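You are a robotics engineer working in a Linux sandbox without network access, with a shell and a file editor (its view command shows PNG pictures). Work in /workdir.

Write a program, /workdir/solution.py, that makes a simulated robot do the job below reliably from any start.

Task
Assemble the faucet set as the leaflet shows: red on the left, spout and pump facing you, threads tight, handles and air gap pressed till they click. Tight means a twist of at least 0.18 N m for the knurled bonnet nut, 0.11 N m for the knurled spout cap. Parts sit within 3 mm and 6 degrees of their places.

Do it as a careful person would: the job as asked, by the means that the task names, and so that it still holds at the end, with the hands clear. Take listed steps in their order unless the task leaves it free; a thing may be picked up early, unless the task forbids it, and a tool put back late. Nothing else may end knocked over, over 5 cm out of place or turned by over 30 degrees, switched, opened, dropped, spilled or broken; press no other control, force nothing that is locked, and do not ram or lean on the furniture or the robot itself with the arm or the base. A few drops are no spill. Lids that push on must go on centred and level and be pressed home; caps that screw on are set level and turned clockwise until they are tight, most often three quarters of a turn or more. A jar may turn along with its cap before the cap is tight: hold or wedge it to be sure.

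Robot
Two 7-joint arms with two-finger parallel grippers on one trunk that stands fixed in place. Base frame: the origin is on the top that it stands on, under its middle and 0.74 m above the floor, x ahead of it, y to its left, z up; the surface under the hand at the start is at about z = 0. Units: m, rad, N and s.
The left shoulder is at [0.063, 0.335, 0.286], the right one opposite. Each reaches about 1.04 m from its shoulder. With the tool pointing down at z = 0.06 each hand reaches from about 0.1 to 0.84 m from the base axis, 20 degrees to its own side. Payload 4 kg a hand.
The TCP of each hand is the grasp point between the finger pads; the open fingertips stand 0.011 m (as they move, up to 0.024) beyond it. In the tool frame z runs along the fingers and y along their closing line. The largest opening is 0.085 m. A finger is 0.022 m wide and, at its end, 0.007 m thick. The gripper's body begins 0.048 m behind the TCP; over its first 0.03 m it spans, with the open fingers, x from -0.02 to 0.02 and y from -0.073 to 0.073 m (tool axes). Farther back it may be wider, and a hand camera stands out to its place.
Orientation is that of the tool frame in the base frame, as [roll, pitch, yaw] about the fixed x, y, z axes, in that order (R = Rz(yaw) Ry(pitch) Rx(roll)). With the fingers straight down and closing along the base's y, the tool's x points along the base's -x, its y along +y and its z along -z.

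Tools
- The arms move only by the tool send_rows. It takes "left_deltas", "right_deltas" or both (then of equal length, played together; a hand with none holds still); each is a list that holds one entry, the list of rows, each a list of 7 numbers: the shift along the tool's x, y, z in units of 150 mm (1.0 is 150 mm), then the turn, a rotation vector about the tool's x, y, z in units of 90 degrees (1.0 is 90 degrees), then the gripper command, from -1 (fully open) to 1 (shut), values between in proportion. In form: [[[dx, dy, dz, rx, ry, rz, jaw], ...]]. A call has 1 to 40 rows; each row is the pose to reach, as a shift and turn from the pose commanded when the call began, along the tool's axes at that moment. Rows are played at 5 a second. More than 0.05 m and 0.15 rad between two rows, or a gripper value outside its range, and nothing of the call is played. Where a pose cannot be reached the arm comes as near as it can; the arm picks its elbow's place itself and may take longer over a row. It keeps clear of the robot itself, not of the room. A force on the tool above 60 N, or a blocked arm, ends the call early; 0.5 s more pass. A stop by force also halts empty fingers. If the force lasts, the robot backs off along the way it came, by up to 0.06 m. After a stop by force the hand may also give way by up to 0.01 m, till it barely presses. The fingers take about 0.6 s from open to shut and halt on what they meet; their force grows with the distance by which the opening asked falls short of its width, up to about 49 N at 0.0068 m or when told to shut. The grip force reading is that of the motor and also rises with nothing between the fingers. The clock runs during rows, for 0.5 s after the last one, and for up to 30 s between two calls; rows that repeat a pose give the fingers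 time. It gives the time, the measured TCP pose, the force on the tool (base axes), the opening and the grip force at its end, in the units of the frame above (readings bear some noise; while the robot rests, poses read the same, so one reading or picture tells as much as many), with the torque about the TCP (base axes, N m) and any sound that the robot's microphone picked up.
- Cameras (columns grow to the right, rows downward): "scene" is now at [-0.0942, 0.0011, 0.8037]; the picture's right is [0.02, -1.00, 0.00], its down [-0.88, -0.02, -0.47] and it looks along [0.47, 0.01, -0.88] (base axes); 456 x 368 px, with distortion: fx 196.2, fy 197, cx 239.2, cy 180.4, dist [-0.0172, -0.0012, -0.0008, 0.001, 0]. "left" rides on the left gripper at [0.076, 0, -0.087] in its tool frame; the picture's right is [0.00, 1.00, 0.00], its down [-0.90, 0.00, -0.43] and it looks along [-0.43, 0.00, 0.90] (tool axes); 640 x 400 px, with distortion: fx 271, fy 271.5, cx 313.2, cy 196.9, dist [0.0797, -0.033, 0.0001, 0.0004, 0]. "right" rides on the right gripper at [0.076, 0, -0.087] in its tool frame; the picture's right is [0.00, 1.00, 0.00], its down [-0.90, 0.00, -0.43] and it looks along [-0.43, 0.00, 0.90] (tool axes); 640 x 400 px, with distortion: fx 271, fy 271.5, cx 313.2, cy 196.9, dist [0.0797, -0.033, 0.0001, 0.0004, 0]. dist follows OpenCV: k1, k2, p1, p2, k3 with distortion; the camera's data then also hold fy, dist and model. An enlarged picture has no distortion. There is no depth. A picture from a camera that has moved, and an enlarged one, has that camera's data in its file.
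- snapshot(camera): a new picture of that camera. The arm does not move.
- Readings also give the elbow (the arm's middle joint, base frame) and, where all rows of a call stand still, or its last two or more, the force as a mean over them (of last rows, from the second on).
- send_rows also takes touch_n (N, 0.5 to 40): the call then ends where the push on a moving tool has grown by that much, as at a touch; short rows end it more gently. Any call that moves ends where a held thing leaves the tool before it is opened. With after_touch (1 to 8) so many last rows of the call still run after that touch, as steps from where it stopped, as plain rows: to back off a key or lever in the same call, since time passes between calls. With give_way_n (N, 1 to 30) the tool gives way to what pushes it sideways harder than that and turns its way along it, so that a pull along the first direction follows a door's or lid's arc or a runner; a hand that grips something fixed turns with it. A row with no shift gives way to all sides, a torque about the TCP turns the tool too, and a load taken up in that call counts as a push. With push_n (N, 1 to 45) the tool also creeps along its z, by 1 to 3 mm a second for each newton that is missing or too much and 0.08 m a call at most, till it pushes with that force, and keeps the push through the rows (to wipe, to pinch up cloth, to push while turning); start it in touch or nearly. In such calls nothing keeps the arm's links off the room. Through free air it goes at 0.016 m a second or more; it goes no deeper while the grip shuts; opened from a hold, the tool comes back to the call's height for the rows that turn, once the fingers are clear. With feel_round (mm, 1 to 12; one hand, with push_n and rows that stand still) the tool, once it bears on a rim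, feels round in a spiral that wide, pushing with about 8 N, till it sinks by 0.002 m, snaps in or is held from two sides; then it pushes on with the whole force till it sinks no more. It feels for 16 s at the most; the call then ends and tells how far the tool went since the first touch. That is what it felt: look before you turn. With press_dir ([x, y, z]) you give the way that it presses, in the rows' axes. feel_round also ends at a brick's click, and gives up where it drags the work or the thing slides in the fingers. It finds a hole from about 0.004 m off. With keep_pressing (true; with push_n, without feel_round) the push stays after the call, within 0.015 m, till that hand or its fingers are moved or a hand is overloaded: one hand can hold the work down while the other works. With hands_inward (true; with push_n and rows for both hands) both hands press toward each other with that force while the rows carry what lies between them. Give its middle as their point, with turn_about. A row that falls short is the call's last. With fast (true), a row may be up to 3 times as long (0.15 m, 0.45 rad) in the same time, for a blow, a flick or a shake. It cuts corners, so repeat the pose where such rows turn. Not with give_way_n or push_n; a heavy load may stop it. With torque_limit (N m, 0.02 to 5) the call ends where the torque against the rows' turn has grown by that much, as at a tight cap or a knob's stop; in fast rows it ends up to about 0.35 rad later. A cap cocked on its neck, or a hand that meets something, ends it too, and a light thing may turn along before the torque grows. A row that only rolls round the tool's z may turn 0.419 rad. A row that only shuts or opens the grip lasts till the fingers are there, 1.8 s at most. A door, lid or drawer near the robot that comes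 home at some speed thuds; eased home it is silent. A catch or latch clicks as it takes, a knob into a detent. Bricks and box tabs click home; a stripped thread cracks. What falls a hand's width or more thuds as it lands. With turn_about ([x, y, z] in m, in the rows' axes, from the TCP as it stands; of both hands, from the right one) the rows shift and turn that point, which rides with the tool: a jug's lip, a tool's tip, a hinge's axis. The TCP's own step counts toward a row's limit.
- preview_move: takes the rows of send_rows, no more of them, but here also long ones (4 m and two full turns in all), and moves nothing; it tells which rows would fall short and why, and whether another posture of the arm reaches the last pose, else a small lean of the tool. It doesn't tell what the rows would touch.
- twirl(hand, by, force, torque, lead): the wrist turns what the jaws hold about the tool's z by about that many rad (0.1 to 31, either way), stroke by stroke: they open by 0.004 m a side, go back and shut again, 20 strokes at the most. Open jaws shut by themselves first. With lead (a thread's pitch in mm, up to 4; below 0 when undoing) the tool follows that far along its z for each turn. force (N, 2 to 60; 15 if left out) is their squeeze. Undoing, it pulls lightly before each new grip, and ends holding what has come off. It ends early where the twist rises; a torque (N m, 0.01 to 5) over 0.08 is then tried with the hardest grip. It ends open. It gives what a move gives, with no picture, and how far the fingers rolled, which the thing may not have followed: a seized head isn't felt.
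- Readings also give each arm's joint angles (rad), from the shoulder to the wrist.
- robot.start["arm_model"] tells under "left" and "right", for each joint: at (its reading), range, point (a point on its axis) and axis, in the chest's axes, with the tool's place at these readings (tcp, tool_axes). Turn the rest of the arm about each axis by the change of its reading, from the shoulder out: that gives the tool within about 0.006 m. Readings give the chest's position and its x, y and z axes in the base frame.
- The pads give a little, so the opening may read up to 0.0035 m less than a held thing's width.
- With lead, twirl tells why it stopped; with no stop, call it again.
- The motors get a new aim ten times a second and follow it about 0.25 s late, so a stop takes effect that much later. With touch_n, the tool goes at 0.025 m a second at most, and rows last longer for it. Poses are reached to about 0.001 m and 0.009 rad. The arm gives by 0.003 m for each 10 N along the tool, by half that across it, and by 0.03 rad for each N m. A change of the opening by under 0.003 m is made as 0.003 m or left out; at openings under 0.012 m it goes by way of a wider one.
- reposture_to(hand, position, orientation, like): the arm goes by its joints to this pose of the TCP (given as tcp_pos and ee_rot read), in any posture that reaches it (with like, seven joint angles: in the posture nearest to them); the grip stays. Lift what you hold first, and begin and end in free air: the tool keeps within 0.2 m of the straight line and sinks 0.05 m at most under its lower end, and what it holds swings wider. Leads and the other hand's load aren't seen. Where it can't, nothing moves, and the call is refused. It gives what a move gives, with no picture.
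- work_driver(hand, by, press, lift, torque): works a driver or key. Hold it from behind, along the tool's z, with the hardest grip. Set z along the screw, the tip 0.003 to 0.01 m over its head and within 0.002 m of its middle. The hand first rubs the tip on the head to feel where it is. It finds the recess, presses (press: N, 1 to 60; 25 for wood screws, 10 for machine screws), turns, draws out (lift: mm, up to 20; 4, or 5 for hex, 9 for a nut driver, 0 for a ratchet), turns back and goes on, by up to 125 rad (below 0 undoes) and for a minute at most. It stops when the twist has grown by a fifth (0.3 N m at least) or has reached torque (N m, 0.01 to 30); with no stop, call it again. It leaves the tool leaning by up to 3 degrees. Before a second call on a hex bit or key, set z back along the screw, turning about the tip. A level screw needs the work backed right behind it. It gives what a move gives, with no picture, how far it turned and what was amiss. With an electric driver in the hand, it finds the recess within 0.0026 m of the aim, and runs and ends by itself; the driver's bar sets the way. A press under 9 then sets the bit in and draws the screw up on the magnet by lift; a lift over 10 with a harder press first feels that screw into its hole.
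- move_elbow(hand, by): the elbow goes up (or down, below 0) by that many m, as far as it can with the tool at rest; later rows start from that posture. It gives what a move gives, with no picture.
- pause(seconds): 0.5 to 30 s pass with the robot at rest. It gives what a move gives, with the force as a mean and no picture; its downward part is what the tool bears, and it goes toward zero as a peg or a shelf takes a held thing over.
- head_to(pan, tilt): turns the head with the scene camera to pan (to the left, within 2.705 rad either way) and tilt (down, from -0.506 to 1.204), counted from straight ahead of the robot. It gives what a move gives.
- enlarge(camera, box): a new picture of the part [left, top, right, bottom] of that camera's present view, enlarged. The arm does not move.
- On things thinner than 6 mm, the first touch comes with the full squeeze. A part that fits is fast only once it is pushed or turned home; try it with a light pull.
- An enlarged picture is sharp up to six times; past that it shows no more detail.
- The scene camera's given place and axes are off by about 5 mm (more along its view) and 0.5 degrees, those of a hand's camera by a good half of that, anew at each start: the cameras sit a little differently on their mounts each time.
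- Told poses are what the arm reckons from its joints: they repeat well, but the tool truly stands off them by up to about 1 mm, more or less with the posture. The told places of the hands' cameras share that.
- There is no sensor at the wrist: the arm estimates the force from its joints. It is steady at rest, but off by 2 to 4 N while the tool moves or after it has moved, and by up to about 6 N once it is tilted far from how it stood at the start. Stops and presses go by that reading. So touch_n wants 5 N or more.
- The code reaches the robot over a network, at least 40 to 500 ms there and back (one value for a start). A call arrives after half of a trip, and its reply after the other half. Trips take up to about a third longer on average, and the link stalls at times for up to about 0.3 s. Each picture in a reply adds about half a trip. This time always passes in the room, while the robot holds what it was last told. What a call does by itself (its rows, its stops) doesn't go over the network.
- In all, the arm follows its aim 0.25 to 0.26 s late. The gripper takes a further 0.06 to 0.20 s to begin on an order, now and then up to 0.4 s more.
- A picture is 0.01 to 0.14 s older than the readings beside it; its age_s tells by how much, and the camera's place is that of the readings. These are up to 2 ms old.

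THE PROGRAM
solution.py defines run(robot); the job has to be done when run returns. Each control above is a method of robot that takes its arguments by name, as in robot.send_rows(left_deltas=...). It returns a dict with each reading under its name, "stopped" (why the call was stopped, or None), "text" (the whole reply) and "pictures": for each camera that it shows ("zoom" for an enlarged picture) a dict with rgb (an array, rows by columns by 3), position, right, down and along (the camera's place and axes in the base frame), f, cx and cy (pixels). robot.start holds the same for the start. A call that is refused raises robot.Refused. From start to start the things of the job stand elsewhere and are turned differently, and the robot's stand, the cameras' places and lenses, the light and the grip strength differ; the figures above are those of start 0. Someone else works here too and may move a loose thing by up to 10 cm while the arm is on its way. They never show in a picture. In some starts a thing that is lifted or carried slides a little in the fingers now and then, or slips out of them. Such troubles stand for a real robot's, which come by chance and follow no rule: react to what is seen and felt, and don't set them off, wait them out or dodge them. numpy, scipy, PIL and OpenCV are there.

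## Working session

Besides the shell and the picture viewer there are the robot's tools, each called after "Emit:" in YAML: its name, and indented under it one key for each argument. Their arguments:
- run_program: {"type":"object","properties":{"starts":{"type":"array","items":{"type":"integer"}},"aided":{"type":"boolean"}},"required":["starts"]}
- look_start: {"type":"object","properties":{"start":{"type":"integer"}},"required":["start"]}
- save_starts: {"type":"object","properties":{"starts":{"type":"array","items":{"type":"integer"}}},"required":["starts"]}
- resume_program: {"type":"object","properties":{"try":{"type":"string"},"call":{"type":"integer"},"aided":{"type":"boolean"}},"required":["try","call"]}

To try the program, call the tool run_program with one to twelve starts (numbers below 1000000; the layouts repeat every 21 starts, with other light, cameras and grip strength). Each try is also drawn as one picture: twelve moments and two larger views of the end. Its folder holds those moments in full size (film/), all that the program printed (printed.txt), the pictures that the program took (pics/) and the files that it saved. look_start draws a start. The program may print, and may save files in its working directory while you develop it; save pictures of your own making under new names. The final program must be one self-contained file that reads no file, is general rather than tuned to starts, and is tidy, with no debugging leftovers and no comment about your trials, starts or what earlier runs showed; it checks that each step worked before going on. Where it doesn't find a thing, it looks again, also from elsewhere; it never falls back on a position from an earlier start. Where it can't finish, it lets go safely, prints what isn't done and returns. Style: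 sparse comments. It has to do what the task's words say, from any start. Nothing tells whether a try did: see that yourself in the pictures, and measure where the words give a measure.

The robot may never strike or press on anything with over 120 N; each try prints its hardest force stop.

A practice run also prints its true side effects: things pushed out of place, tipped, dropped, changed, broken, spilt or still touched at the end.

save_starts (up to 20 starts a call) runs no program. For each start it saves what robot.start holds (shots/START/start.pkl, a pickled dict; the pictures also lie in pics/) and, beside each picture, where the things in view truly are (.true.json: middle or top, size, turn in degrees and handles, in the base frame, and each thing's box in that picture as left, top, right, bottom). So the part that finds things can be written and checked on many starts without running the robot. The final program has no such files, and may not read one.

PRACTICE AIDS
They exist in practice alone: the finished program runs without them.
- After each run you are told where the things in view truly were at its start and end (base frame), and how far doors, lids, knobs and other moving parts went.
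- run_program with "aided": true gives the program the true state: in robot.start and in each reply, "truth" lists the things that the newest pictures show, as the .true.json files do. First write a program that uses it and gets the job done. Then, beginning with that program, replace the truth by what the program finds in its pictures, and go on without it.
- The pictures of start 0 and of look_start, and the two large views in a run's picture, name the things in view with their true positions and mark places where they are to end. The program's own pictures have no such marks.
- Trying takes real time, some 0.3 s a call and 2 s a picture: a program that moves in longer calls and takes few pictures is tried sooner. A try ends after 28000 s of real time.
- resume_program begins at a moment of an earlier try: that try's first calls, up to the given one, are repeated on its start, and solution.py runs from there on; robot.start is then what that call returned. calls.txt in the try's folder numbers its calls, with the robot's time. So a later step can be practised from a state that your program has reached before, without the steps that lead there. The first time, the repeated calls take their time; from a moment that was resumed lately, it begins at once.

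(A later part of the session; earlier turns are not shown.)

Emit:
run_program:
  starts: [204,205,206,207,208,209,210,211,212,213,214,215]
  aided: true

```text
start 204: the program ran to its end; ended at 4060 s after 1714 calls; force stops 0; side effects: fc handle cold on the floor; picture: runs/050_start204/film.png
truly, at the start (base frame, m): hot cartridge middle [0.468, -0.199, 0.032], turned -37.0 degrees; cold cartridge middle [0.173, -0.307, 0.032], turned -95.0 degrees; deck plate middle [0.13, -0.168, 0.01], turned 37.0 degrees; swivel spout middle [0.436, -0.585, 0.056], turned -90.0 degrees; soap pump collar middle [0.338, 0.322, 0.018], turned -134.0 degrees; soap pump middle [0.483, 0.241, 0.009], turned 91.0 degrees; knurled bonnet nut middle [0.452, 0.143, 0.009], turned -120.0 degrees; hot faucet handle middle [0.439, 0.061, 0.034], turned -99.0 degrees; knurled bonnet nut middle [0.355, -0.686, 0.009], turned 50.0 degrees; cold faucet handle middle [0.478, -0.461, 0.034], turned -94.0 degrees; knurled spout cap middle [0.626, -0.477, 0.012], turned 4.0 degrees; air gap cap middle [0.195, 0.041, 0.009], turned 109.0 degrees; air gap cover middle [0.38, -0.49, 0.023], turned -30.0 degrees; leaflet middle [0.652, -0.142, 0.133], turned -93.0 degrees
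truly, at the end (base frame, m): hot cartridge middle [0.364, -0.1, 0.126], turned 68.0 degrees; cold cartridge middle [0.365, -0.3, 0.126], turned -122.0 degrees; deck plate middle [0.366, -0.201, 0.094], turned 90.0 degrees; swivel spout middle [0.283, -0.199, 0.151], turned -91.0 degrees; soap pump collar middle [0.364, -0.022, 0.084], turned -83.0 degrees; soap pump middle [0.334, -0.024, 0.082], turned -86.0 degrees; knurled bonnet nut middle [0.365, -0.3, 0.12], turned -164.0 degrees; hot faucet handle middle [0.364, -0.1, 0.139], turned 180.0 degrees; cold faucet handle middle [1.518, -0.47, -0.715], turned 172.0 degrees; knurled spout cap middle [0.365, -0.2, 0.181], turned -27.0 degrees; air gap cap middle [0.365, -0.378, 0.115], turned 153.0 degrees; air gap cover middle [0.421, -0.13, 0.022], turned 94.0 degrees
cold cartridge: it slipped out of the fingers
spout: it slipped out of the fingers
spout cap: it slipped out of the fingers
hot handle: it slipped out of the fingers
cold handle: it slipped out of the fingers
air gap cap: it slipped out of the fingers
air gap cover: it slipped out of the fingers
air gap cover: there is no way to take it
soap pump: it slipped out of the fingers
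real 4789 sim 4060 ['cold handle', 'air gap cover']

start 205: the program ran to its end; ended at 2305 s after 1075 calls; force stops 0; side effects: none; picture: runs/050_start205/film.png
truly, at the start (base frame, m): hot cartridge middle [0.319, 0.462, 0.032], turned -55.0 degrees; cold cartridge middle [0.102, -0.191, 0.032], turned -18.0 degrees; deck plate middle [0.209, 0.066, 0.01], turned -102.0 degrees; swivel spout middle [0.436, -0.285, 0.056], turned -90.0 degrees; soap pump collar middle [0.251, 0.491, 0.018], turned 86.0 degrees; soap pump middle [0.494, 0.456, 0.009], turned -54.0 degrees; knurled bonnet nut middle [0.219, 0.361, 0.009], turned -70.0 degrees; hot faucet handle middle [0.464, 0.259, 0.034], turned 13.0 degrees; knurled bonnet nut middle [0.256, -0.425, 0.009], turned -142.0 degrees; cold faucet handle middle [0.461, -0.144, 0.034], turned 10.0 degrees; knurled spout cap middle [0.376, -0.175, 0.012], turned -101.0 degrees; air gap cap middle [0.326, 0.574, 0.009], turned 69.0 degrees; air gap cover middle [0.242, -0.35, 0.023], turned 7.0 degrees; leaflet middle [0.662, 0.059, 0.133], turned -79.0 degrees
truly, at the end (base frame, m): hot cartridge middle [0.366, 0.2, 0.126], turned -114.0 degrees; deck plate middle [0.366, 0.099, 0.094], turned -90.0 degrees; swivel spout middle [0.283, 0.101, 0.151], turned -91.0 degrees; soap pump collar middle [0.366, 0.279, 0.084], turned -164.0 degrees; soap pump middle [0.335, 0.277, 0.082], turned -88.0 degrees; knurled bonnet nut middle [0.365, 0.2, 0.12], turned -90.0 degrees; hot faucet handle middle [0.366, 0.2, 0.139], turned -90.0 degrees; cold faucet handle middle [0.365, 0.0, 0.139], turned -90.0 degrees; knurled spout cap middle [0.365, 0.1, 0.181], turned -96.0 degrees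; air gap cap middle [0.365, -0.078, 0.115], turned 97.0 degrees; air gap cover middle [0.365, -0.078, 0.111], turned 31.0 degrees
cold cartridge: it slipped out of the fingers
cold bonnet nut: it slipped out of the fingers
cold bonnet nut: it slipped out of the fingers
cold handle: it slipped out of the fingers
cold handle: the fingers did not get it
air gap cap: it slipped out of the fingers
pump collar: it slipped out of the fingers
air gap cover: it slipped out of the fingers
soap pump: it slipped out of the fingers
soap pump: it slipped out of the fingers
real 3151 sim 2305 []

start 206: the program ran to its end; ended at 5173 s after 2381 calls; force stops 0; side effects: none; picture: runs/050_start206/film.png
truly, at the start (base frame, m): hot cartridge middle [0.509, 0.3, 0.032], turned -9.0 degrees; cold cartridge middle [0.409, -0.257, 0.032], turned -13.0 degrees; deck plate middle [0.166, -0.143, 0.01], turned -136.0 degrees; swivel spout middle [0.386, -0.435, 0.056], turned -90.0 degrees; soap pump collar middle [0.137, 0.053, 0.018], turned -102.0 degrees; soap pump middle [0.463, 0.361, 0.009], turned 108.0 degrees; knurled bonnet nut middle [0.403, -0.014, 0.009], turned 47.0 degrees; hot faucet handle middle [0.523, 0.197, 0.034], turned -111.0 degrees; knurled bonnet nut middle [0.46, -0.167, 0.009], turned -8.0 degrees; cold faucet handle middle [0.423, -0.337, 0.034], turned -115.0 degrees; air gap cap middle [0.343, 0.213, 0.009], turned -14.0 degrees; air gap cover middle [0.317, -0.553, 0.023], turned 134.0 degrees; leaflet middle [0.622, -0.111, 0.133], turned -98.0 degrees; cabinet screw box middle [0.47, -0.61, 0.038], turned -6.0 degrees; silicone tube middle [0.67, -0.63, 0.145], turned -90.0 degrees
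truly, at the end (base frame, m): 
cold cartridge: it slipped out of the fingers
deck plate: it slipped out of the fingers
deck plate: the fingers met something on the way down
deck plate: it slipped out of the fingers
deck plate: it slipped out of the fingers
deck plate: the fingers did not get it
deck plate: the fingers did not get it
deck plate: the fingers did not get it
deck plate: the fingers did not get it
deck plate: the fingers did not get it
spout: it does not turn as the leaflet shows
spout cap: it slipped out of the fingers
spout cap: it slipped out of the fingers
spout cap: it slipped out of the fingers
spout cap: it slipped out of the fingers
air gap cap: it slipped out of the fingers
air gap cap: there is no way to take it
air gap cap: there is no way to take it
air gap cap: there is no way to take it
pump collar: it cannot be put there as it sits in the fingers
pump collar: it cannot be put there as it sits in the fingers
pump collar: it cannot be put there as it sits in the fingers
pump collar: the arm did not get there
soap pump: it slipped out of the fingers
last look: the spout is not seen in its place
last look: the spout is not seen in its place
last look: the spout is not seen in its place
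last look: the spout is not seen in its place
last look: the spout is not seen in its place
last look: the spout is not seen in its place
last look: the spout is not seen in its place
last look: the spout is not seen in its place
last look: the spout is not seen in its place
", line 2394, in persist
    return _persist(w, name, guarded, *a)
  File "solution.py", line 2241, in persist
    raise Trouble(f'gave up on the {name}')
<run_path>.Trouble: gave up on the last look

real 6279 sim 5173 ['deck plate', 'air gap cap']

start 207: the program ran to its end; ended at 5652 s after 2380 calls; force stops 0; side effects: fc silicone tipped; fc silicone on the floor; fc silicone was pushed out of place; fc silicone was dropped, not set down; picture: runs/050_start207/film.png
truly, at the start (base frame, m): cold cartridge middle [0.203, -0.134, 0.032], turned 135.0 degrees; deck plate middle [0.111, 0.028, 0.01], turned 80.0 degrees; swivel spout middle [0.386, -0.185, 0.056], turned -90.0 degrees; soap pump collar middle [0.53, 0.497, 0.018], turned 177.0 degrees; soap pump middle [0.444, 0.67, 0.009], turned -6.0 degrees; hot faucet handle middle [0.381, 0.482, 0.034], turned -51.0 degrees; knurled bonnet nut middle [0.591, -0.167, 0.009], turned -92.0 degrees; cold faucet handle middle [0.467, -0.096, 0.034], turned -61.0 degrees; knurled spout cap middle [0.374, -0.251, 0.012], turned -177.0 degrees; air gap cap middle [0.558, 0.561, 0.009], turned 152.0 degrees; air gap cover middle [0.203, -0.038, 0.023], turned 171.0 degrees; leaflet middle [0.558, 0.188, 0.133], turned -105.0 degrees
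truly, at the end (base frame, m): deck plate middle [0.316, 0.201, 0.094], turned 90.0 degrees; swivel spout middle [0.232, 0.2, 0.151], turned -90.0 degrees; soap pump collar middle [0.314, 0.378, 0.084], turned -162.0 degrees; soap pump middle [0.284, 0.377, 0.082], turned -88.0 degrees; hot faucet handle middle [0.315, 0.3, 0.139], turned -90.0 degrees; cold faucet handle middle [0.315, 0.1, 0.139], turned -179.0 degrees; air gap cap middle [0.334, 0.081, 0.009], turned 59.0 degrees; air gap cover middle [0.315, 0.022, 0.111], turned -43.0 degrees
hot cartridge: it slipped out of the fingers
hot cartridge: it slipped out of the fingers
cold bonnet nut: it slipped out of the fingers
spout: it slipped out of the fingers
spout cap: it slipped out of the fingers
spout cap: there is no way to take it
spout cap: there is no way to take it
spout cap: there is no way to take it
hot handle: it slipped out of the fingers
cold handle: it slipped out of the fingers
air gap cap: it slipped out of the fingers
air gap cap: there is no way to take it
air gap cap: there is no way to take it
pump collar: it slipped out of the fingers
air gap cover: it slipped out of the fingers
real 6035 sim 5651 ['spout cap', 'air gap cap']

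start 208: the program ran to its end; ended at 1843 s after 846 calls; force stops 0; side effects: none; picture: runs/050_start208/film.png
truly, at the start (base frame, m): hot cartridge middle [0.244, 0.072, 0.032], turned -154.0 degrees; cold cartridge middle [0.464, -0.107, 0.032], turned -31.0 degrees; deck plate middle [0.147, -0.092, 0.01], turned 61.0 degrees; swivel spout middle [0.436, -0.485, 0.056], turned -90.0 degrees; soap pump collar middle [0.471, -0.039, 0.018], turned 139.0 degrees; soap pump middle [0.509, 0.355, 0.009], turned 173.0 degrees; knurled bonnet nut middle [0.562, 0.336, 0.009], turned 122.0 degrees; hot faucet handle middle [0.49, 0.148, 0.034], turned -120.0 degrees; cold faucet handle middle [0.426, -0.415, 0.034], turned -77.0 degrees; knurled spout cap middle [0.38, -0.668, 0.012], turned 49.0 degrees; air gap cap middle [0.284, 0.298, 0.009], turned -145.0 degrees; air gap cover middle [0.186, -0.332, 0.023], turned -17.0 degrees
truly, at the end (base frame, m): hot cartridge middle [0.365, -0.001, 0.126], turned 161.0 degrees; cold cartridge middle [0.366, -0.2, 0.126], turned 91.0 degrees; deck plate middle [0.366, -0.101, 0.094], turned -89.0 degrees; swivel spout middle [0.283, -0.099, 0.151], turned -90.0 degrees; soap pump collar middle [0.364, 0.078, 0.084], turned -106.0 degrees; soap pump middle [0.334, 0.079, 0.082], turned -91.0 degrees; knurled bonnet nut middle [0.365, 0.0, 0.12], turned -84.0 degrees; hot faucet handle middle [0.365, -0.001, 0.139], turned 90.0 degrees; cold faucet handle middle [0.366, -0.2, 0.139], turned -90.0 degrees; knurled spout cap middle [0.365, -0.1, 0.181], turned 143.0 degrees; air gap cap middle [0.365, -0.278, 0.115], turned -99.0 degrees; air gap cover middle [0.365, -0.278, 0.111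], turned 23.0 degrees
cold cartridge: it slipped out of the fingers
hot bonnet nut: it slipped out of the fingers
spout cap: it slipped out of the fingers
air gap cap: it slipped out of the fingers
pump collar: it slipped out of the fingers
air gap cover: it slipped out of the fingers
soap pump: it slipped out of the fingers
real 2432 sim 1843 []

start 209: the program ran to its end; ended at 3123 s after 1390 calls; force stops 0; side effects: fc nut hot was dropped, not set down; fc handle cold was dropped, not set down; fc spout was dropped, not set down; fc plate was dropped, not set down; picture: runs/050_start209/film.png
truly, at the start (base frame, m): hot cartridge middle [0.502, 0.518, 0.032], turned 159.0 degrees; cold cartridge middle [0.244, -0.309, 0.032], turned 177.0 degrees; deck plate middle [0.2, -0.055, 0.01], turned 92.0 degrees; swivel spout middle [0.436, -0.335, 0.056], turned -90.0 degrees; soap pump collar middle [0.195, 0.539, 0.018], turned 157.0 degrees; soap pump middle [0.48, 0.445, 0.009], turned -113.0 degrees; knurled bonnet nut middle [0.65, 0.393, 0.009], turned -57.0 degrees; hot faucet handle middle [0.471, 0.285, 0.034], turned 129.0 degrees; knurled bonnet nut middle [0.355, -0.467, 0.009], turned 180.0 degrees; cold faucet handle middle [0.619, -0.199, 0.034], turned -103.0 degrees; knurled spout cap middle [0.22, -0.247, 0.012], turned 137.0 degrees; air gap cap middle [0.279, 0.42, 0.009], turned 92.0 degrees; air gap cover middle [0.476, -0.235, 0.023], turned -129.0 degrees; leaflet middle [0.67, 0.125, 0.133], turned -95.0 degrees
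truly, at the end (base frame, m): hot cartridge middle [0.365, 0.15, 0.126], turned 148.0 degrees; deck plate middle [0.364, 0.049, 0.094], turned 90.0 degrees; swivel spout middle [0.283, 0.051, 0.151], turned -91.0 degrees; soap pump collar middle [0.364, 0.227, 0.084], turned -47.0 degrees; soap pump middle [0.334, 0.226, 0.082], turned -88.0 degrees; hot faucet handle middle [0.365, 0.15, 0.139], turned -180.0 degrees; cold faucet handle middle [0.365, -0.05, 0.139], turned 179.0 degrees; knurled spout cap middle [0.365, 0.05, 0.181], turned 132.0 degrees; air gap cap middle [0.365, -0.128, 0.115], turned -60.0 degrees; air gap cover middle [0.365, -0.128, 0.111], turned 128.0 degrees
deck plate: it slipped out of the fingers
hot bonnet nut: it slipped out of the fingers
cold bonnet nut: it slipped out of the fingers
spout: it slipped out of the fingers
spout cap: it slipped out of the fingers
spout cap: it does not go on
cold handle: it slipped out of the fingers
air gap cap: it slipped out of the fingers
pump collar: it slipped out of the fingers
pump collar: the arm did not get there
pump collar: the arm did not get there
pump collar: it cannot be put there as it sits in the fingers
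real 4233 sim 3122 []

start 210: the program ran to its end; ended at 3007 s after 1294 calls; force stops 0; side effects: none; picture: runs/050_start210/film.png
truly, at the start (base frame, m): hot cartridge middle [0.541, 0.514, 0.032], turned 137.0 degrees; cold cartridge middle [0.184, -0.298, 0.032], turned -27.0 degrees; deck plate middle [0.13, -0.099, 0.01], turned -82.0 degrees; swivel spout middle [0.436, -0.335, 0.056], turned -90.0 degrees; soap pump collar middle [0.145, 0.205, 0.018], turned -131.0 degrees; soap pump middle [0.494, 0.234, 0.009], turned -170.0 degrees; knurled bonnet nut middle [0.257, 0.38, 0.009], turned -17.0 degrees; hot faucet handle middle [0.461, 0.232, 0.034], turned 53.0 degrees; knurled bonnet nut middle [0.477, -0.119, 0.009], turned -177.0 degrees; cold faucet handle middle [0.602, -0.223, 0.034], turned -175.0 degrees; knurled spout cap middle [0.629, -0.384, 0.012], turned 103.0 degrees; air gap cap middle [0.209, 0.309, 0.009], turned -9.0 degrees; air gap cover middle [0.336, -0.498, 0.023], turned 6.0 degrees; cabinet screw box middle [0.52, -0.51, 0.038], turned -6.0 degrees
truly, at the end (base frame, m): hot cartridge middle [0.365, 0.15, 0.126], turned 171.0 degrees; cold cartridge middle [0.365, -0.05, 0.126], turned -170.0 degrees; deck plate middle [0.366, 0.049, 0.094], turned 90.0 degrees; swivel spout middle [0.283, 0.05, 0.151], turned -90.0 degrees; soap pump collar middle [0.365, 0.228, 0.084], turned -160.0 degrees; soap pump middle [0.334, 0.227, 0.082], turned -89.0 degrees; knurled bonnet nut middle [0.365, -0.05, 0.12], turned -138.0 degrees; hot faucet handle middle [0.642, 0.513, 0.028], turned 1.0 degrees; knurled bonnet nut middle [0.365, 0.15, 0.12], turned -15.0 degrees; cold faucet handle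 middle [0.365, -0.05, 0.139], turned 90.0 degrees; knurled spout cap middle [0.365, 0.05, 0.181], turned -142.0 degrees; air gap cap middle [0.365, -0.128, 0.115], turned -53.0 degrees; air gap cover middle [0.365, -0.128, 0.111], turned 51.0 degrees
hot cartridge: it slipped out of the fingers
hot cartridge: there is no way to take it
cold cartridge: it slipped out of the fingers
deck plate: it slipped out of the fingers
cold bonnet nut: it slipped out of the fingers
spout cap: it slipped out of the fingers
hot handle: it slipped out of the fingers
air gap cap: it slipped out of the fingers
real 4096 sim 3007 ['hot handle']

start 211: the program ran to its end; ended at 2503 s after 1111 calls; force stops 0; side effects: fc handle cold was dropped, not set down; fc pump was dropped, not set down; fc handle hot was dropped, not set down; picture: runs/050_start211/film.png
truly, at the start (base frame, m): hot cartridge middle [0.414, 0.336, 0.032], turned -65.0 degrees; cold cartridge middle [0.268, -0.172, 0.032], turned -87.0 degrees; deck plate middle [0.157, 0.154, 0.01], turned -103.0 degrees; swivel spout middle [0.436, -0.385, 0.056], turned -90.0 degrees; soap pump collar middle [0.584, 0.285, 0.018], turned -73.0 degrees; soap pump middle [0.47, 0.385, 0.058], turned -90.0 degrees; knurled bonnet nut middle [0.239, 0.414, 0.009], turned 8.0 degrees; hot faucet handle middle [0.504, 0.2, 0.034], turned 112.0 degrees; knurled bonnet nut middle [0.196, -0.319, 0.009], turned 86.0 degrees; cold faucet handle middle [0.468, -0.067, 0.034], turned 132.0 degrees; knurled spout cap middle [0.326, -0.494, 0.012], turned 78.0 degrees; air gap cap middle [0.57, 0.409, 0.009], turned 177.0 degrees; air gap cover middle [0.405, -0.305, 0.023], turned -61.0 degrees;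 leaflet middle [0.682, -0.03, 0.133], turned -95.0 degrees
truly, at the end (base frame, m): hot cartridge middle [0.365, 0.1, 0.126], turned 142.0 degrees; cold cartridge middle [0.365, -0.1, 0.126], turned -157.0 degrees; deck plate middle [0.366, 0.001, 0.094], turned 90.0 degrees; swivel spout middle [0.283, 0.001, 0.151], turned -91.0 degrees; soap pump collar middle [0.365, 0.177, 0.084], turned 21.0 degrees; soap pump middle [0.335, 0.177, 0.082], turned -90.0 degrees; knurled bonnet nut middle [0.365, 0.1, 0.12], turned 20.0 degrees; hot faucet handle middle [0.365, 0.1, 0.139], turned 179.0 degrees; cold faucet handle middle [0.365, -0.1, 0.139], turned 90.0 degrees; knurled spout cap middle [0.365, 0.0, 0.181], turned 164.0 degrees; air gap cap middle [0.365, -0.178, 0.115], turned -6.0 degrees; air gap cover middle [0.365, -0.178, 0.111], turned -133.0 degrees
hot cartridge: it slipped out of the fingers
hot cartridge: it slipped out of the fingers
hot cartridge: the arm did not get there
cold cartridge: it slipped out of the fingers
hot bonnet nut: it slipped out of the fingers
cold bonnet nut: it slipped out of the fingers
hot handle: it slipped out of the fingers
cold handle: it slipped out of the fingers
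air gap cap: it slipped out of the fingers
pump collar: it slipped out of the fingers
air gap cover: it slipped out of the fingers
soap pump: it slipped out of the fingers
real 3472 sim 2503 []

start 212: the program ran to its end; ended at 2763 s after 1293 calls; force stops 1, the hardest at 143 N; side effects: fc handle hot on the floor; picture: runs/050_start212/film.png
truly, at the start (base frame, m): hot cartridge middle [0.261, 0.059, 0.032], turned 86.0 degrees; cold cartridge middle [0.491, -0.577, 0.032], turned -38.0 degrees; deck plate middle [0.224, -0.105, 0.01], turned -81.0 degrees; swivel spout middle [0.436, -0.485, 0.056], turned -90.0 degrees; soap pump collar middle [0.212, 0.268, 0.018], turned -80.0 degrees; soap pump middle [0.475, 0.292, 0.009], turned 126.0 degrees; knurled bonnet nut middle [0.372, 0.47, 0.009], turned -79.0 degrees; hot faucet handle middle [0.473, 0.174, 0.034], turned 159.0 degrees; knurled bonnet nut middle [0.112, -0.216, 0.009], turned -10.0 degrees; cold faucet handle middle [0.492, -0.354, 0.034], turned -1.0 degrees; knurled spout cap middle [0.389, -0.6, 0.012], turned -74.0 degrees; air gap cap middle [0.422, 0.356, 0.009], turned 38.0 degrees; air gap cover middle [0.191, -0.335, 0.023], turned 20.0 degrees
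truly, at the end (base frame, m): hot cartridge middle [0.365, 0.0, 0.126], turned -41.0 degrees; cold cartridge middle [0.365, -0.199, 0.126], turned 130.0 degrees; deck plate middle [0.366, -0.1, 0.094], turned -90.0 degrees; swivel spout middle [0.283, -0.1, 0.151], turned -90.0 degrees; soap pump collar middle [0.364, 0.078, 0.084], turned 86.0 degrees; soap pump middle [0.334, 0.079, 0.082], turned -90.0 degrees; knurled bonnet nut middle [0.365, 0.0, 0.12], turned -27.0 degrees; hot faucet handle middle [0.994, 0.431, -0.715], turned -20.0 degrees; cold faucet handle middle [0.365, -0.199, 0.139], turned -89.0 degrees; knurled spout cap middle [0.365, -0.1, 0.181], turned 64.0 degrees; air gap cap middle [0.071, -0.267, 0.017], turned -126.0 degrees; air gap cover middle [0.365, -0.278, 0.111], turned 20.0 degrees
hot cartridge: it slipped out of the fingers
hot bonnet nut: it slipped out of the fingers
cold bonnet nut: it slipped out of the fingers
hot handle: it slipped out of the fingers
cold handle: it slipped out of the fingers
air gap cap: it slipped out of the fingers
pump collar: it slipped out of the fingers
soap pump: it slipped out of the fingers
soap pump: it slipped out of the fingers
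real 3769 sim 2763 ['hot handle', 'air gap cap']

start 213: the program ran to its end; ended at 2442 s after 1082 calls; force stops 0; side effects: fc nut cold on the floor; picture: runs/050_start213/film.png
truly, at the start (base frame, m): hot cartridge middle [0.222, 0.248, 0.032], turned -68.0 degrees; cold cartridge middle [0.221, -0.231, 0.032], turned 65.0 degrees; deck plate middle [0.224, 0.071, 0.01], turned -86.0 degrees; swivel spout middle [0.436, -0.335, 0.056], turned -90.0 degrees; soap pump middle [0.47, 0.435, 0.058], turned -90.0 degrees; knurled bonnet nut middle [0.273, 0.6, 0.009], turned -144.0 degrees; hot faucet handle middle [0.421, 0.339, 0.034], turned 54.0 degrees; knurled bonnet nut middle [0.464, 0.058, 0.009], turned -3.0 degrees; cold faucet handle middle [0.443, -0.197, 0.034], turned -109.0 degrees; knurled spout cap middle [0.069, -0.161, 0.012], turned -148.0 degrees; air gap cap middle [0.402, 0.574, 0.009], turned 11.0 degrees; air gap cover middle [0.165, -0.156, 0.023], turned 55.0 degrees; leaflet middle [0.685, 0.052, 0.133], turned -90.0 degrees
truly, at the end (base frame, m): deck plate middle [0.366, 0.051, 0.094], turned -91.0 degrees; swivel spout middle [0.283, 0.05, 0.151], turned -90.0 degrees; soap pump collar middle [0.364, 0.228, 0.084], turned -157.0 degrees; soap pump middle [0.333, 0.228, 0.082], turned -90.0 degrees; knurled bonnet nut middle [0.365, -0.05, 0.12], turned -165.0 degrees; hot faucet handle middle [0.365, 0.15, 0.139], turned -1.0 degrees; knurled bonnet nut middle [-1.46, 2.627, -0.731], turned 18.0 degrees; cold faucet handle middle [0.365, -0.05, 0.139], turned -91.0 degrees; knurled spout cap middle [0.365, 0.05, 0.181], turned 145.0 degrees; air gap cap middle [0.365, -0.128, 0.115],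 turned -124.0 degrees; air gap cover middle [0.365, -0.128, 0.111], turned -20.0 degrees
hot bonnet nut: it slipped out of the fingers
hot bonnet nut: it slipped out of the fingers
hot bonnet nut: it slipped out of the fingers
hot bonnet nut: it slipped out of the fingers
hot bonnet nut: it slipped out of the fingers
hot bonnet nut: it slipped out of the fingers
spout: it slipped out of the fingers
spout cap: it slipped out of the fingers
cold handle: it slipped out of the fingers
soap pump: it slipped out of the fingers
real 3371 sim 2442 ['hot bonnet nut']

start 214: the program ran to its end; ended at 2696 s after 1191 calls; force stops 0; side effects: none; picture: runs/050_start214/film.png
truly, at the start (base frame, m): hot cartridge middle [0.418, 0.287, 0.032], turned 19.0 degrees; cold cartridge middle [0.156, -0.345, 0.032], turned 144.0 degrees; deck plate middle [0.226, -0.014, 0.01], turned -77.0 degrees; swivel spout middle [0.436, -0.385, 0.056], turned -90.0 degrees; soap pump collar middle [0.176, 0.248, 0.018], turned 154.0 degrees; soap pump middle [0.47, 0.385, 0.058], turned -90.0 degrees; knurled bonnet nut middle [0.174, 0.165, 0.009], turned 0.0 degrees; hot faucet handle middle [0.504, 0.148, 0.034], turned -13.0 degrees; knurled bonnet nut middle [0.082, -0.133, 0.009], turned 42.0 degrees; cold faucet handle middle [0.485, -0.278, 0.034], turned -19.0 degrees; knurled spout cap middle [0.468, -0.467, 0.012], turned -160.0 degrees; air gap cap middle [0.232, 0.323, 0.009], turned -75.0 degrees; air gap cover middle [0.205, -0.522, 0.023], turned -53.0 degrees; leaflet middle [0.659, -0.066, 0.133], turned -91.0 degrees
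truly, at the end (base frame, m): hot cartridge middle [0.365, 0.1, 0.126], turned 167.0 degrees; deck plate middle [0.366, 0.001, 0.094], turned -90.0 degrees; swivel spout middle [0.283, 0.001, 0.151], turned -90.0 degrees; soap pump collar middle [0.366, 0.178, 0.084], turned 141.0 degrees; soap pump middle [0.336, 0.178, 0.082], turned -90.0 degrees; hot faucet handle middle [0.365, 0.1, 0.139], turned 90.0 degrees; knurled bonnet nut middle [0.365, -0.1, 0.12], turned -30.0 degrees; cold faucet handle middle [0.345, -0.097, 0.153], turned -6.0 degrees; knurled spout cap middle [0.365, 0.0, 0.181], turned 101.0 degrees; air gap cap middle [0.365, -0.178, 0.115], turned -45.0 degrees; air gap cover middle [0.294, -0.645, 0.023], turned -24.0 degrees
cold cartridge: it slipped out of the fingers
cold cartridge: it slipped out of the fingers
hot bonnet nut: it slipped out of the fingers
cold bonnet nut: it slipped out of the fingers
cold bonnet nut: the fingers did not get it
hot handle: it slipped out of the fingers
cold handle: it slipped out of the fingers
air gap cover: it slipped out of the fingers
real 3588 sim 2696 ['cold handle', 'air gap cover']

start 215: the program ran to its end; ended at 2006 s after 931 calls; force stops 0; side effects: none; picture: runs/050_start215/film.png
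truly, at the start (base frame, m): hot cartridge middle [0.237, 0.459, 0.032], turned -44.0 degrees; cold cartridge middle [0.182, -0.407, 0.032], turned -2.0 degrees; deck plate middle [0.206, -0.125, 0.01], turned -68.0 degrees; swivel spout middle [0.436, -0.485, 0.056], turned -90.0 degrees; soap pump collar middle [0.242, 0.393, 0.018], turned 33.0 degrees; soap pump middle [0.502, 0.11, 0.009], turned -91.0 degrees; knurled bonnet nut middle [0.147, 0.25, 0.009], turned 42.0 degrees; hot faucet handle middle [0.407, 0.179, 0.034], turned -102.0 degrees; knurled bonnet nut middle [0.494, -0.08, 0.009], turned -52.0 degrees; cold faucet handle middle [0.49, -0.312, 0.034], turned 7.0 degrees; knurled spout cap middle [0.47, -0.578, 0.012], turned 96.0 degrees; air gap cap middle [0.247, 0.097, 0.009], turned 167.0 degrees; air gap cover middle [0.264, -0.296, 0.023], turned -173.0 degrees; leaflet middle [0.647, -0.11, 0.133], turned -91.0 degrees
truly, at the end (base frame, m): deck plate middle [0.364, -0.101, 0.094], turned 90.0 degrees; swivel spout middle [0.283, -0.1, 0.151], turned -90.0 degrees; soap pump collar middle [0.365, 0.078, 0.084], turned 91.0 degrees; soap pump middle [0.335, 0.078, 0.082], turned -91.0 degrees; hot faucet handle middle [0.365, 0.0, 0.139], turned -90.0 degrees; knurled bonnet nut middle [0.365, 0.0, 0.12], turned 122.0 degrees; cold faucet handle middle [0.365, -0.2, 0.139], turned 90.0 degrees; knurled spout cap middle [0.365, -0.1, 0.181], turned -93.0 degrees; air gap cover middle [0.365, -0.278, 0.111], turned -128.0 degrees
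cold cartridge: it slipped out of the fingers
deck plate: it slipped out of the fingers
cold bonnet nut: it slipped out of the fingers
cold bonnet nut: it slipped out of the fingers
air gap cap: it slipped out of the fingers
soap pump: it slipped out of the fingers
real 2709 sim 2006 []
```

```bash
cd /workdir && cat dev/drop.py && grep -c -E 'BUG|Traceback' runs/050_start2*/log.txt; grep -n -i -E 'stopped|force' runs/050_start212/log.txt | head -30
```

```text
# practice only: lets go of parts in mid-carry, to try the recovery
RNG = [None]; LEFT = {}; DROP = 0.75
_acall2 = Arm.call
def acall2(a, name, aim=None, **k):
    key = a.name + '_deltas'
    if RNG[0] is None: RNG[0] = np.random.default_rng(int(abs(a.cell.robot.start['left_tcp_pos'][0] * 1e4 + a.cell.robot.start['right_tcp_pos'][1] * 1e6)) + SALT)
    if a.load and name == 'send_rows' and set(k) == {key}:
        n = LEFT.setdefault(a.load.name, int(RNG[0].integers(3, 46)) if RNG[0].random() < DROP else 10 ** 6)
        rows = k[key][0]
        if n < len(rows):
            LEFT[a.load.name] = 10 ** 6; jaw = float(max(1 - 2 * (a.width + 0.014) / OPEN, -1))
            rows = (rows + rows[-1:] * 2)[:min(n + 3, 40)]; rows = rows[:n] + [r[:6] + [jaw] for r in rows[n:]]
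            part, a.load = a.load, None
            _acall2(a, name, None, **{key: [rows]}); a.jaws(0); a.load = part
            say('DROP', a.cell.n, part.name, 'from', apply(inv(W[0].bench.pose), (a.pose @ a.held)[:3, 3]) / MM)
            raise Lost('it slipped out of the fingers')
        LEFT[a.load.name] = n - len(rows)
    return _acall2(a, name, aim, **k)
Arm.call = acall2
W = [None]; _seek = Worker.seek
def landed(w, part):
    l = [t for t in w.cell.call('snapshot', camera='scene').get('truth') or [] if t['name'] == TN.get(part.name, part.name)]
    return [((np.array(t['centre']) - w.F) / MM, t['tilt']) for t in l]
class Skip(BaseException): pass
def seek(w, part, *a):
    try: _seek(w, part, *a)
    except Trouble: say('UNSEEN', w.cell.n, part.name, landed(w, part)); raise Skip()
Worker.seek = seek
def run(robot):
    w = W[0] = begin(robot); bad = []
    try:
        w.persist('start', w.clear_hands); w.persist('survey', w.survey)
        for part in w.bench.parts:
            try: w.persist(part.name, w.install, part)
            except (Trouble, Skip):
                bad.append(part.name); say('GAVEUP', w.cell.n, part.name, landed(w, part))
                with contextlib.suppress(Trouble, Skip): w.let_go()
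                if part.pose is not None: part.fitted = True
                if len(bad) == 3: break
        else: w.persist('last look', w.review)
        w.persist('end', w.clear_hands)
    except (Exception, Skip): say(traceback.format_exc()); print(traceback.format_exc()[-200:])
    finally: print('real %.0f sim %.0f' % (time.time() - T0, w.cell.reading['time_s']), bad)
SALT = 0
runs/050_start204/log.txt:0
runs/050_start205/log.txt:0
runs/050_start206/log.txt:1
runs/050_start207/log.txt:0
runs/050_start208/log.txt:0
runs/050_start209/log.txt:0
runs/050_start210/log.txt:0
runs/050_start211/log.txt:0
runs/050_start212/log.txt:0
runs/050_start213/log.txt:0
runs/050_start214/log.txt:0
runs/050_start215/log.txt:0
33:    > 120 send_rows play line stopped in row 14 (right hand): touch
49:    > 151 send_rows play line stopped in row 14 (right hand): touch
65:    > 182 send_rows play line stopped in row 2 (right hand): touch
90:    > 241 send_rows play line stopped in row 23 (left hand): touch
101:    > 267 send_rows play line stopped in row 23 (left hand): touch
110:    > 281 twirl screw g fingers rolled: 1.239 | strokes: 3 | stopped: the twist at the wrist rose to the torque asked for
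134:    > 344 send_rows play line stopped in row 23 (left hand): touch
143:    > 358 twirl screw g fingers rolled: 4.712 | strokes: 4 | stopped: the twist at the wrist rose to the torque asked for
157:    > 388 send_rows play line stopped in row 34 (right hand): touch
161:    > 392 send_rows play line stopped in row 4 (right hand): touch
175:    > 422 send_rows play line stopped in row 6 (right hand): touch
184:    > 436 twirl screw g fingers rolled: 0.559 | strokes: 2 | stopped: the twist at the wrist rose to the torque asked for
312:    > 780 send_rows play line stopped in row 21 (right hand): touch
318:    > 792 send_rows play line stopped in row 16 (right hand): touch
358:    > 934 reposture_to jump travel stopped (right hand): the force on the tool passed its limit at 143 N (the readings are from after the stop); the commanded pose is now the measured one
387:    > 1033 send_rows play line stopped in row 5 (right hand): touch
391:    > 1044 send_rows play line stopped in row 8 (right hand): touch
406:    > 1073 send_rows play line stopped in row 19 (right hand): touch
412:    > 1085 send_rows play line stopped in row 16 (right hand): touch
426:    > 1128 send_rows play line stopped in row 3 (left hand): the held thing left the tool; the commanded pose is now the measured one
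476:    > 1280 twirl screw g fingers rolled: 0.035 | strokes: 2 | stopped: the twist at the wrist rose to the torque asked for
```

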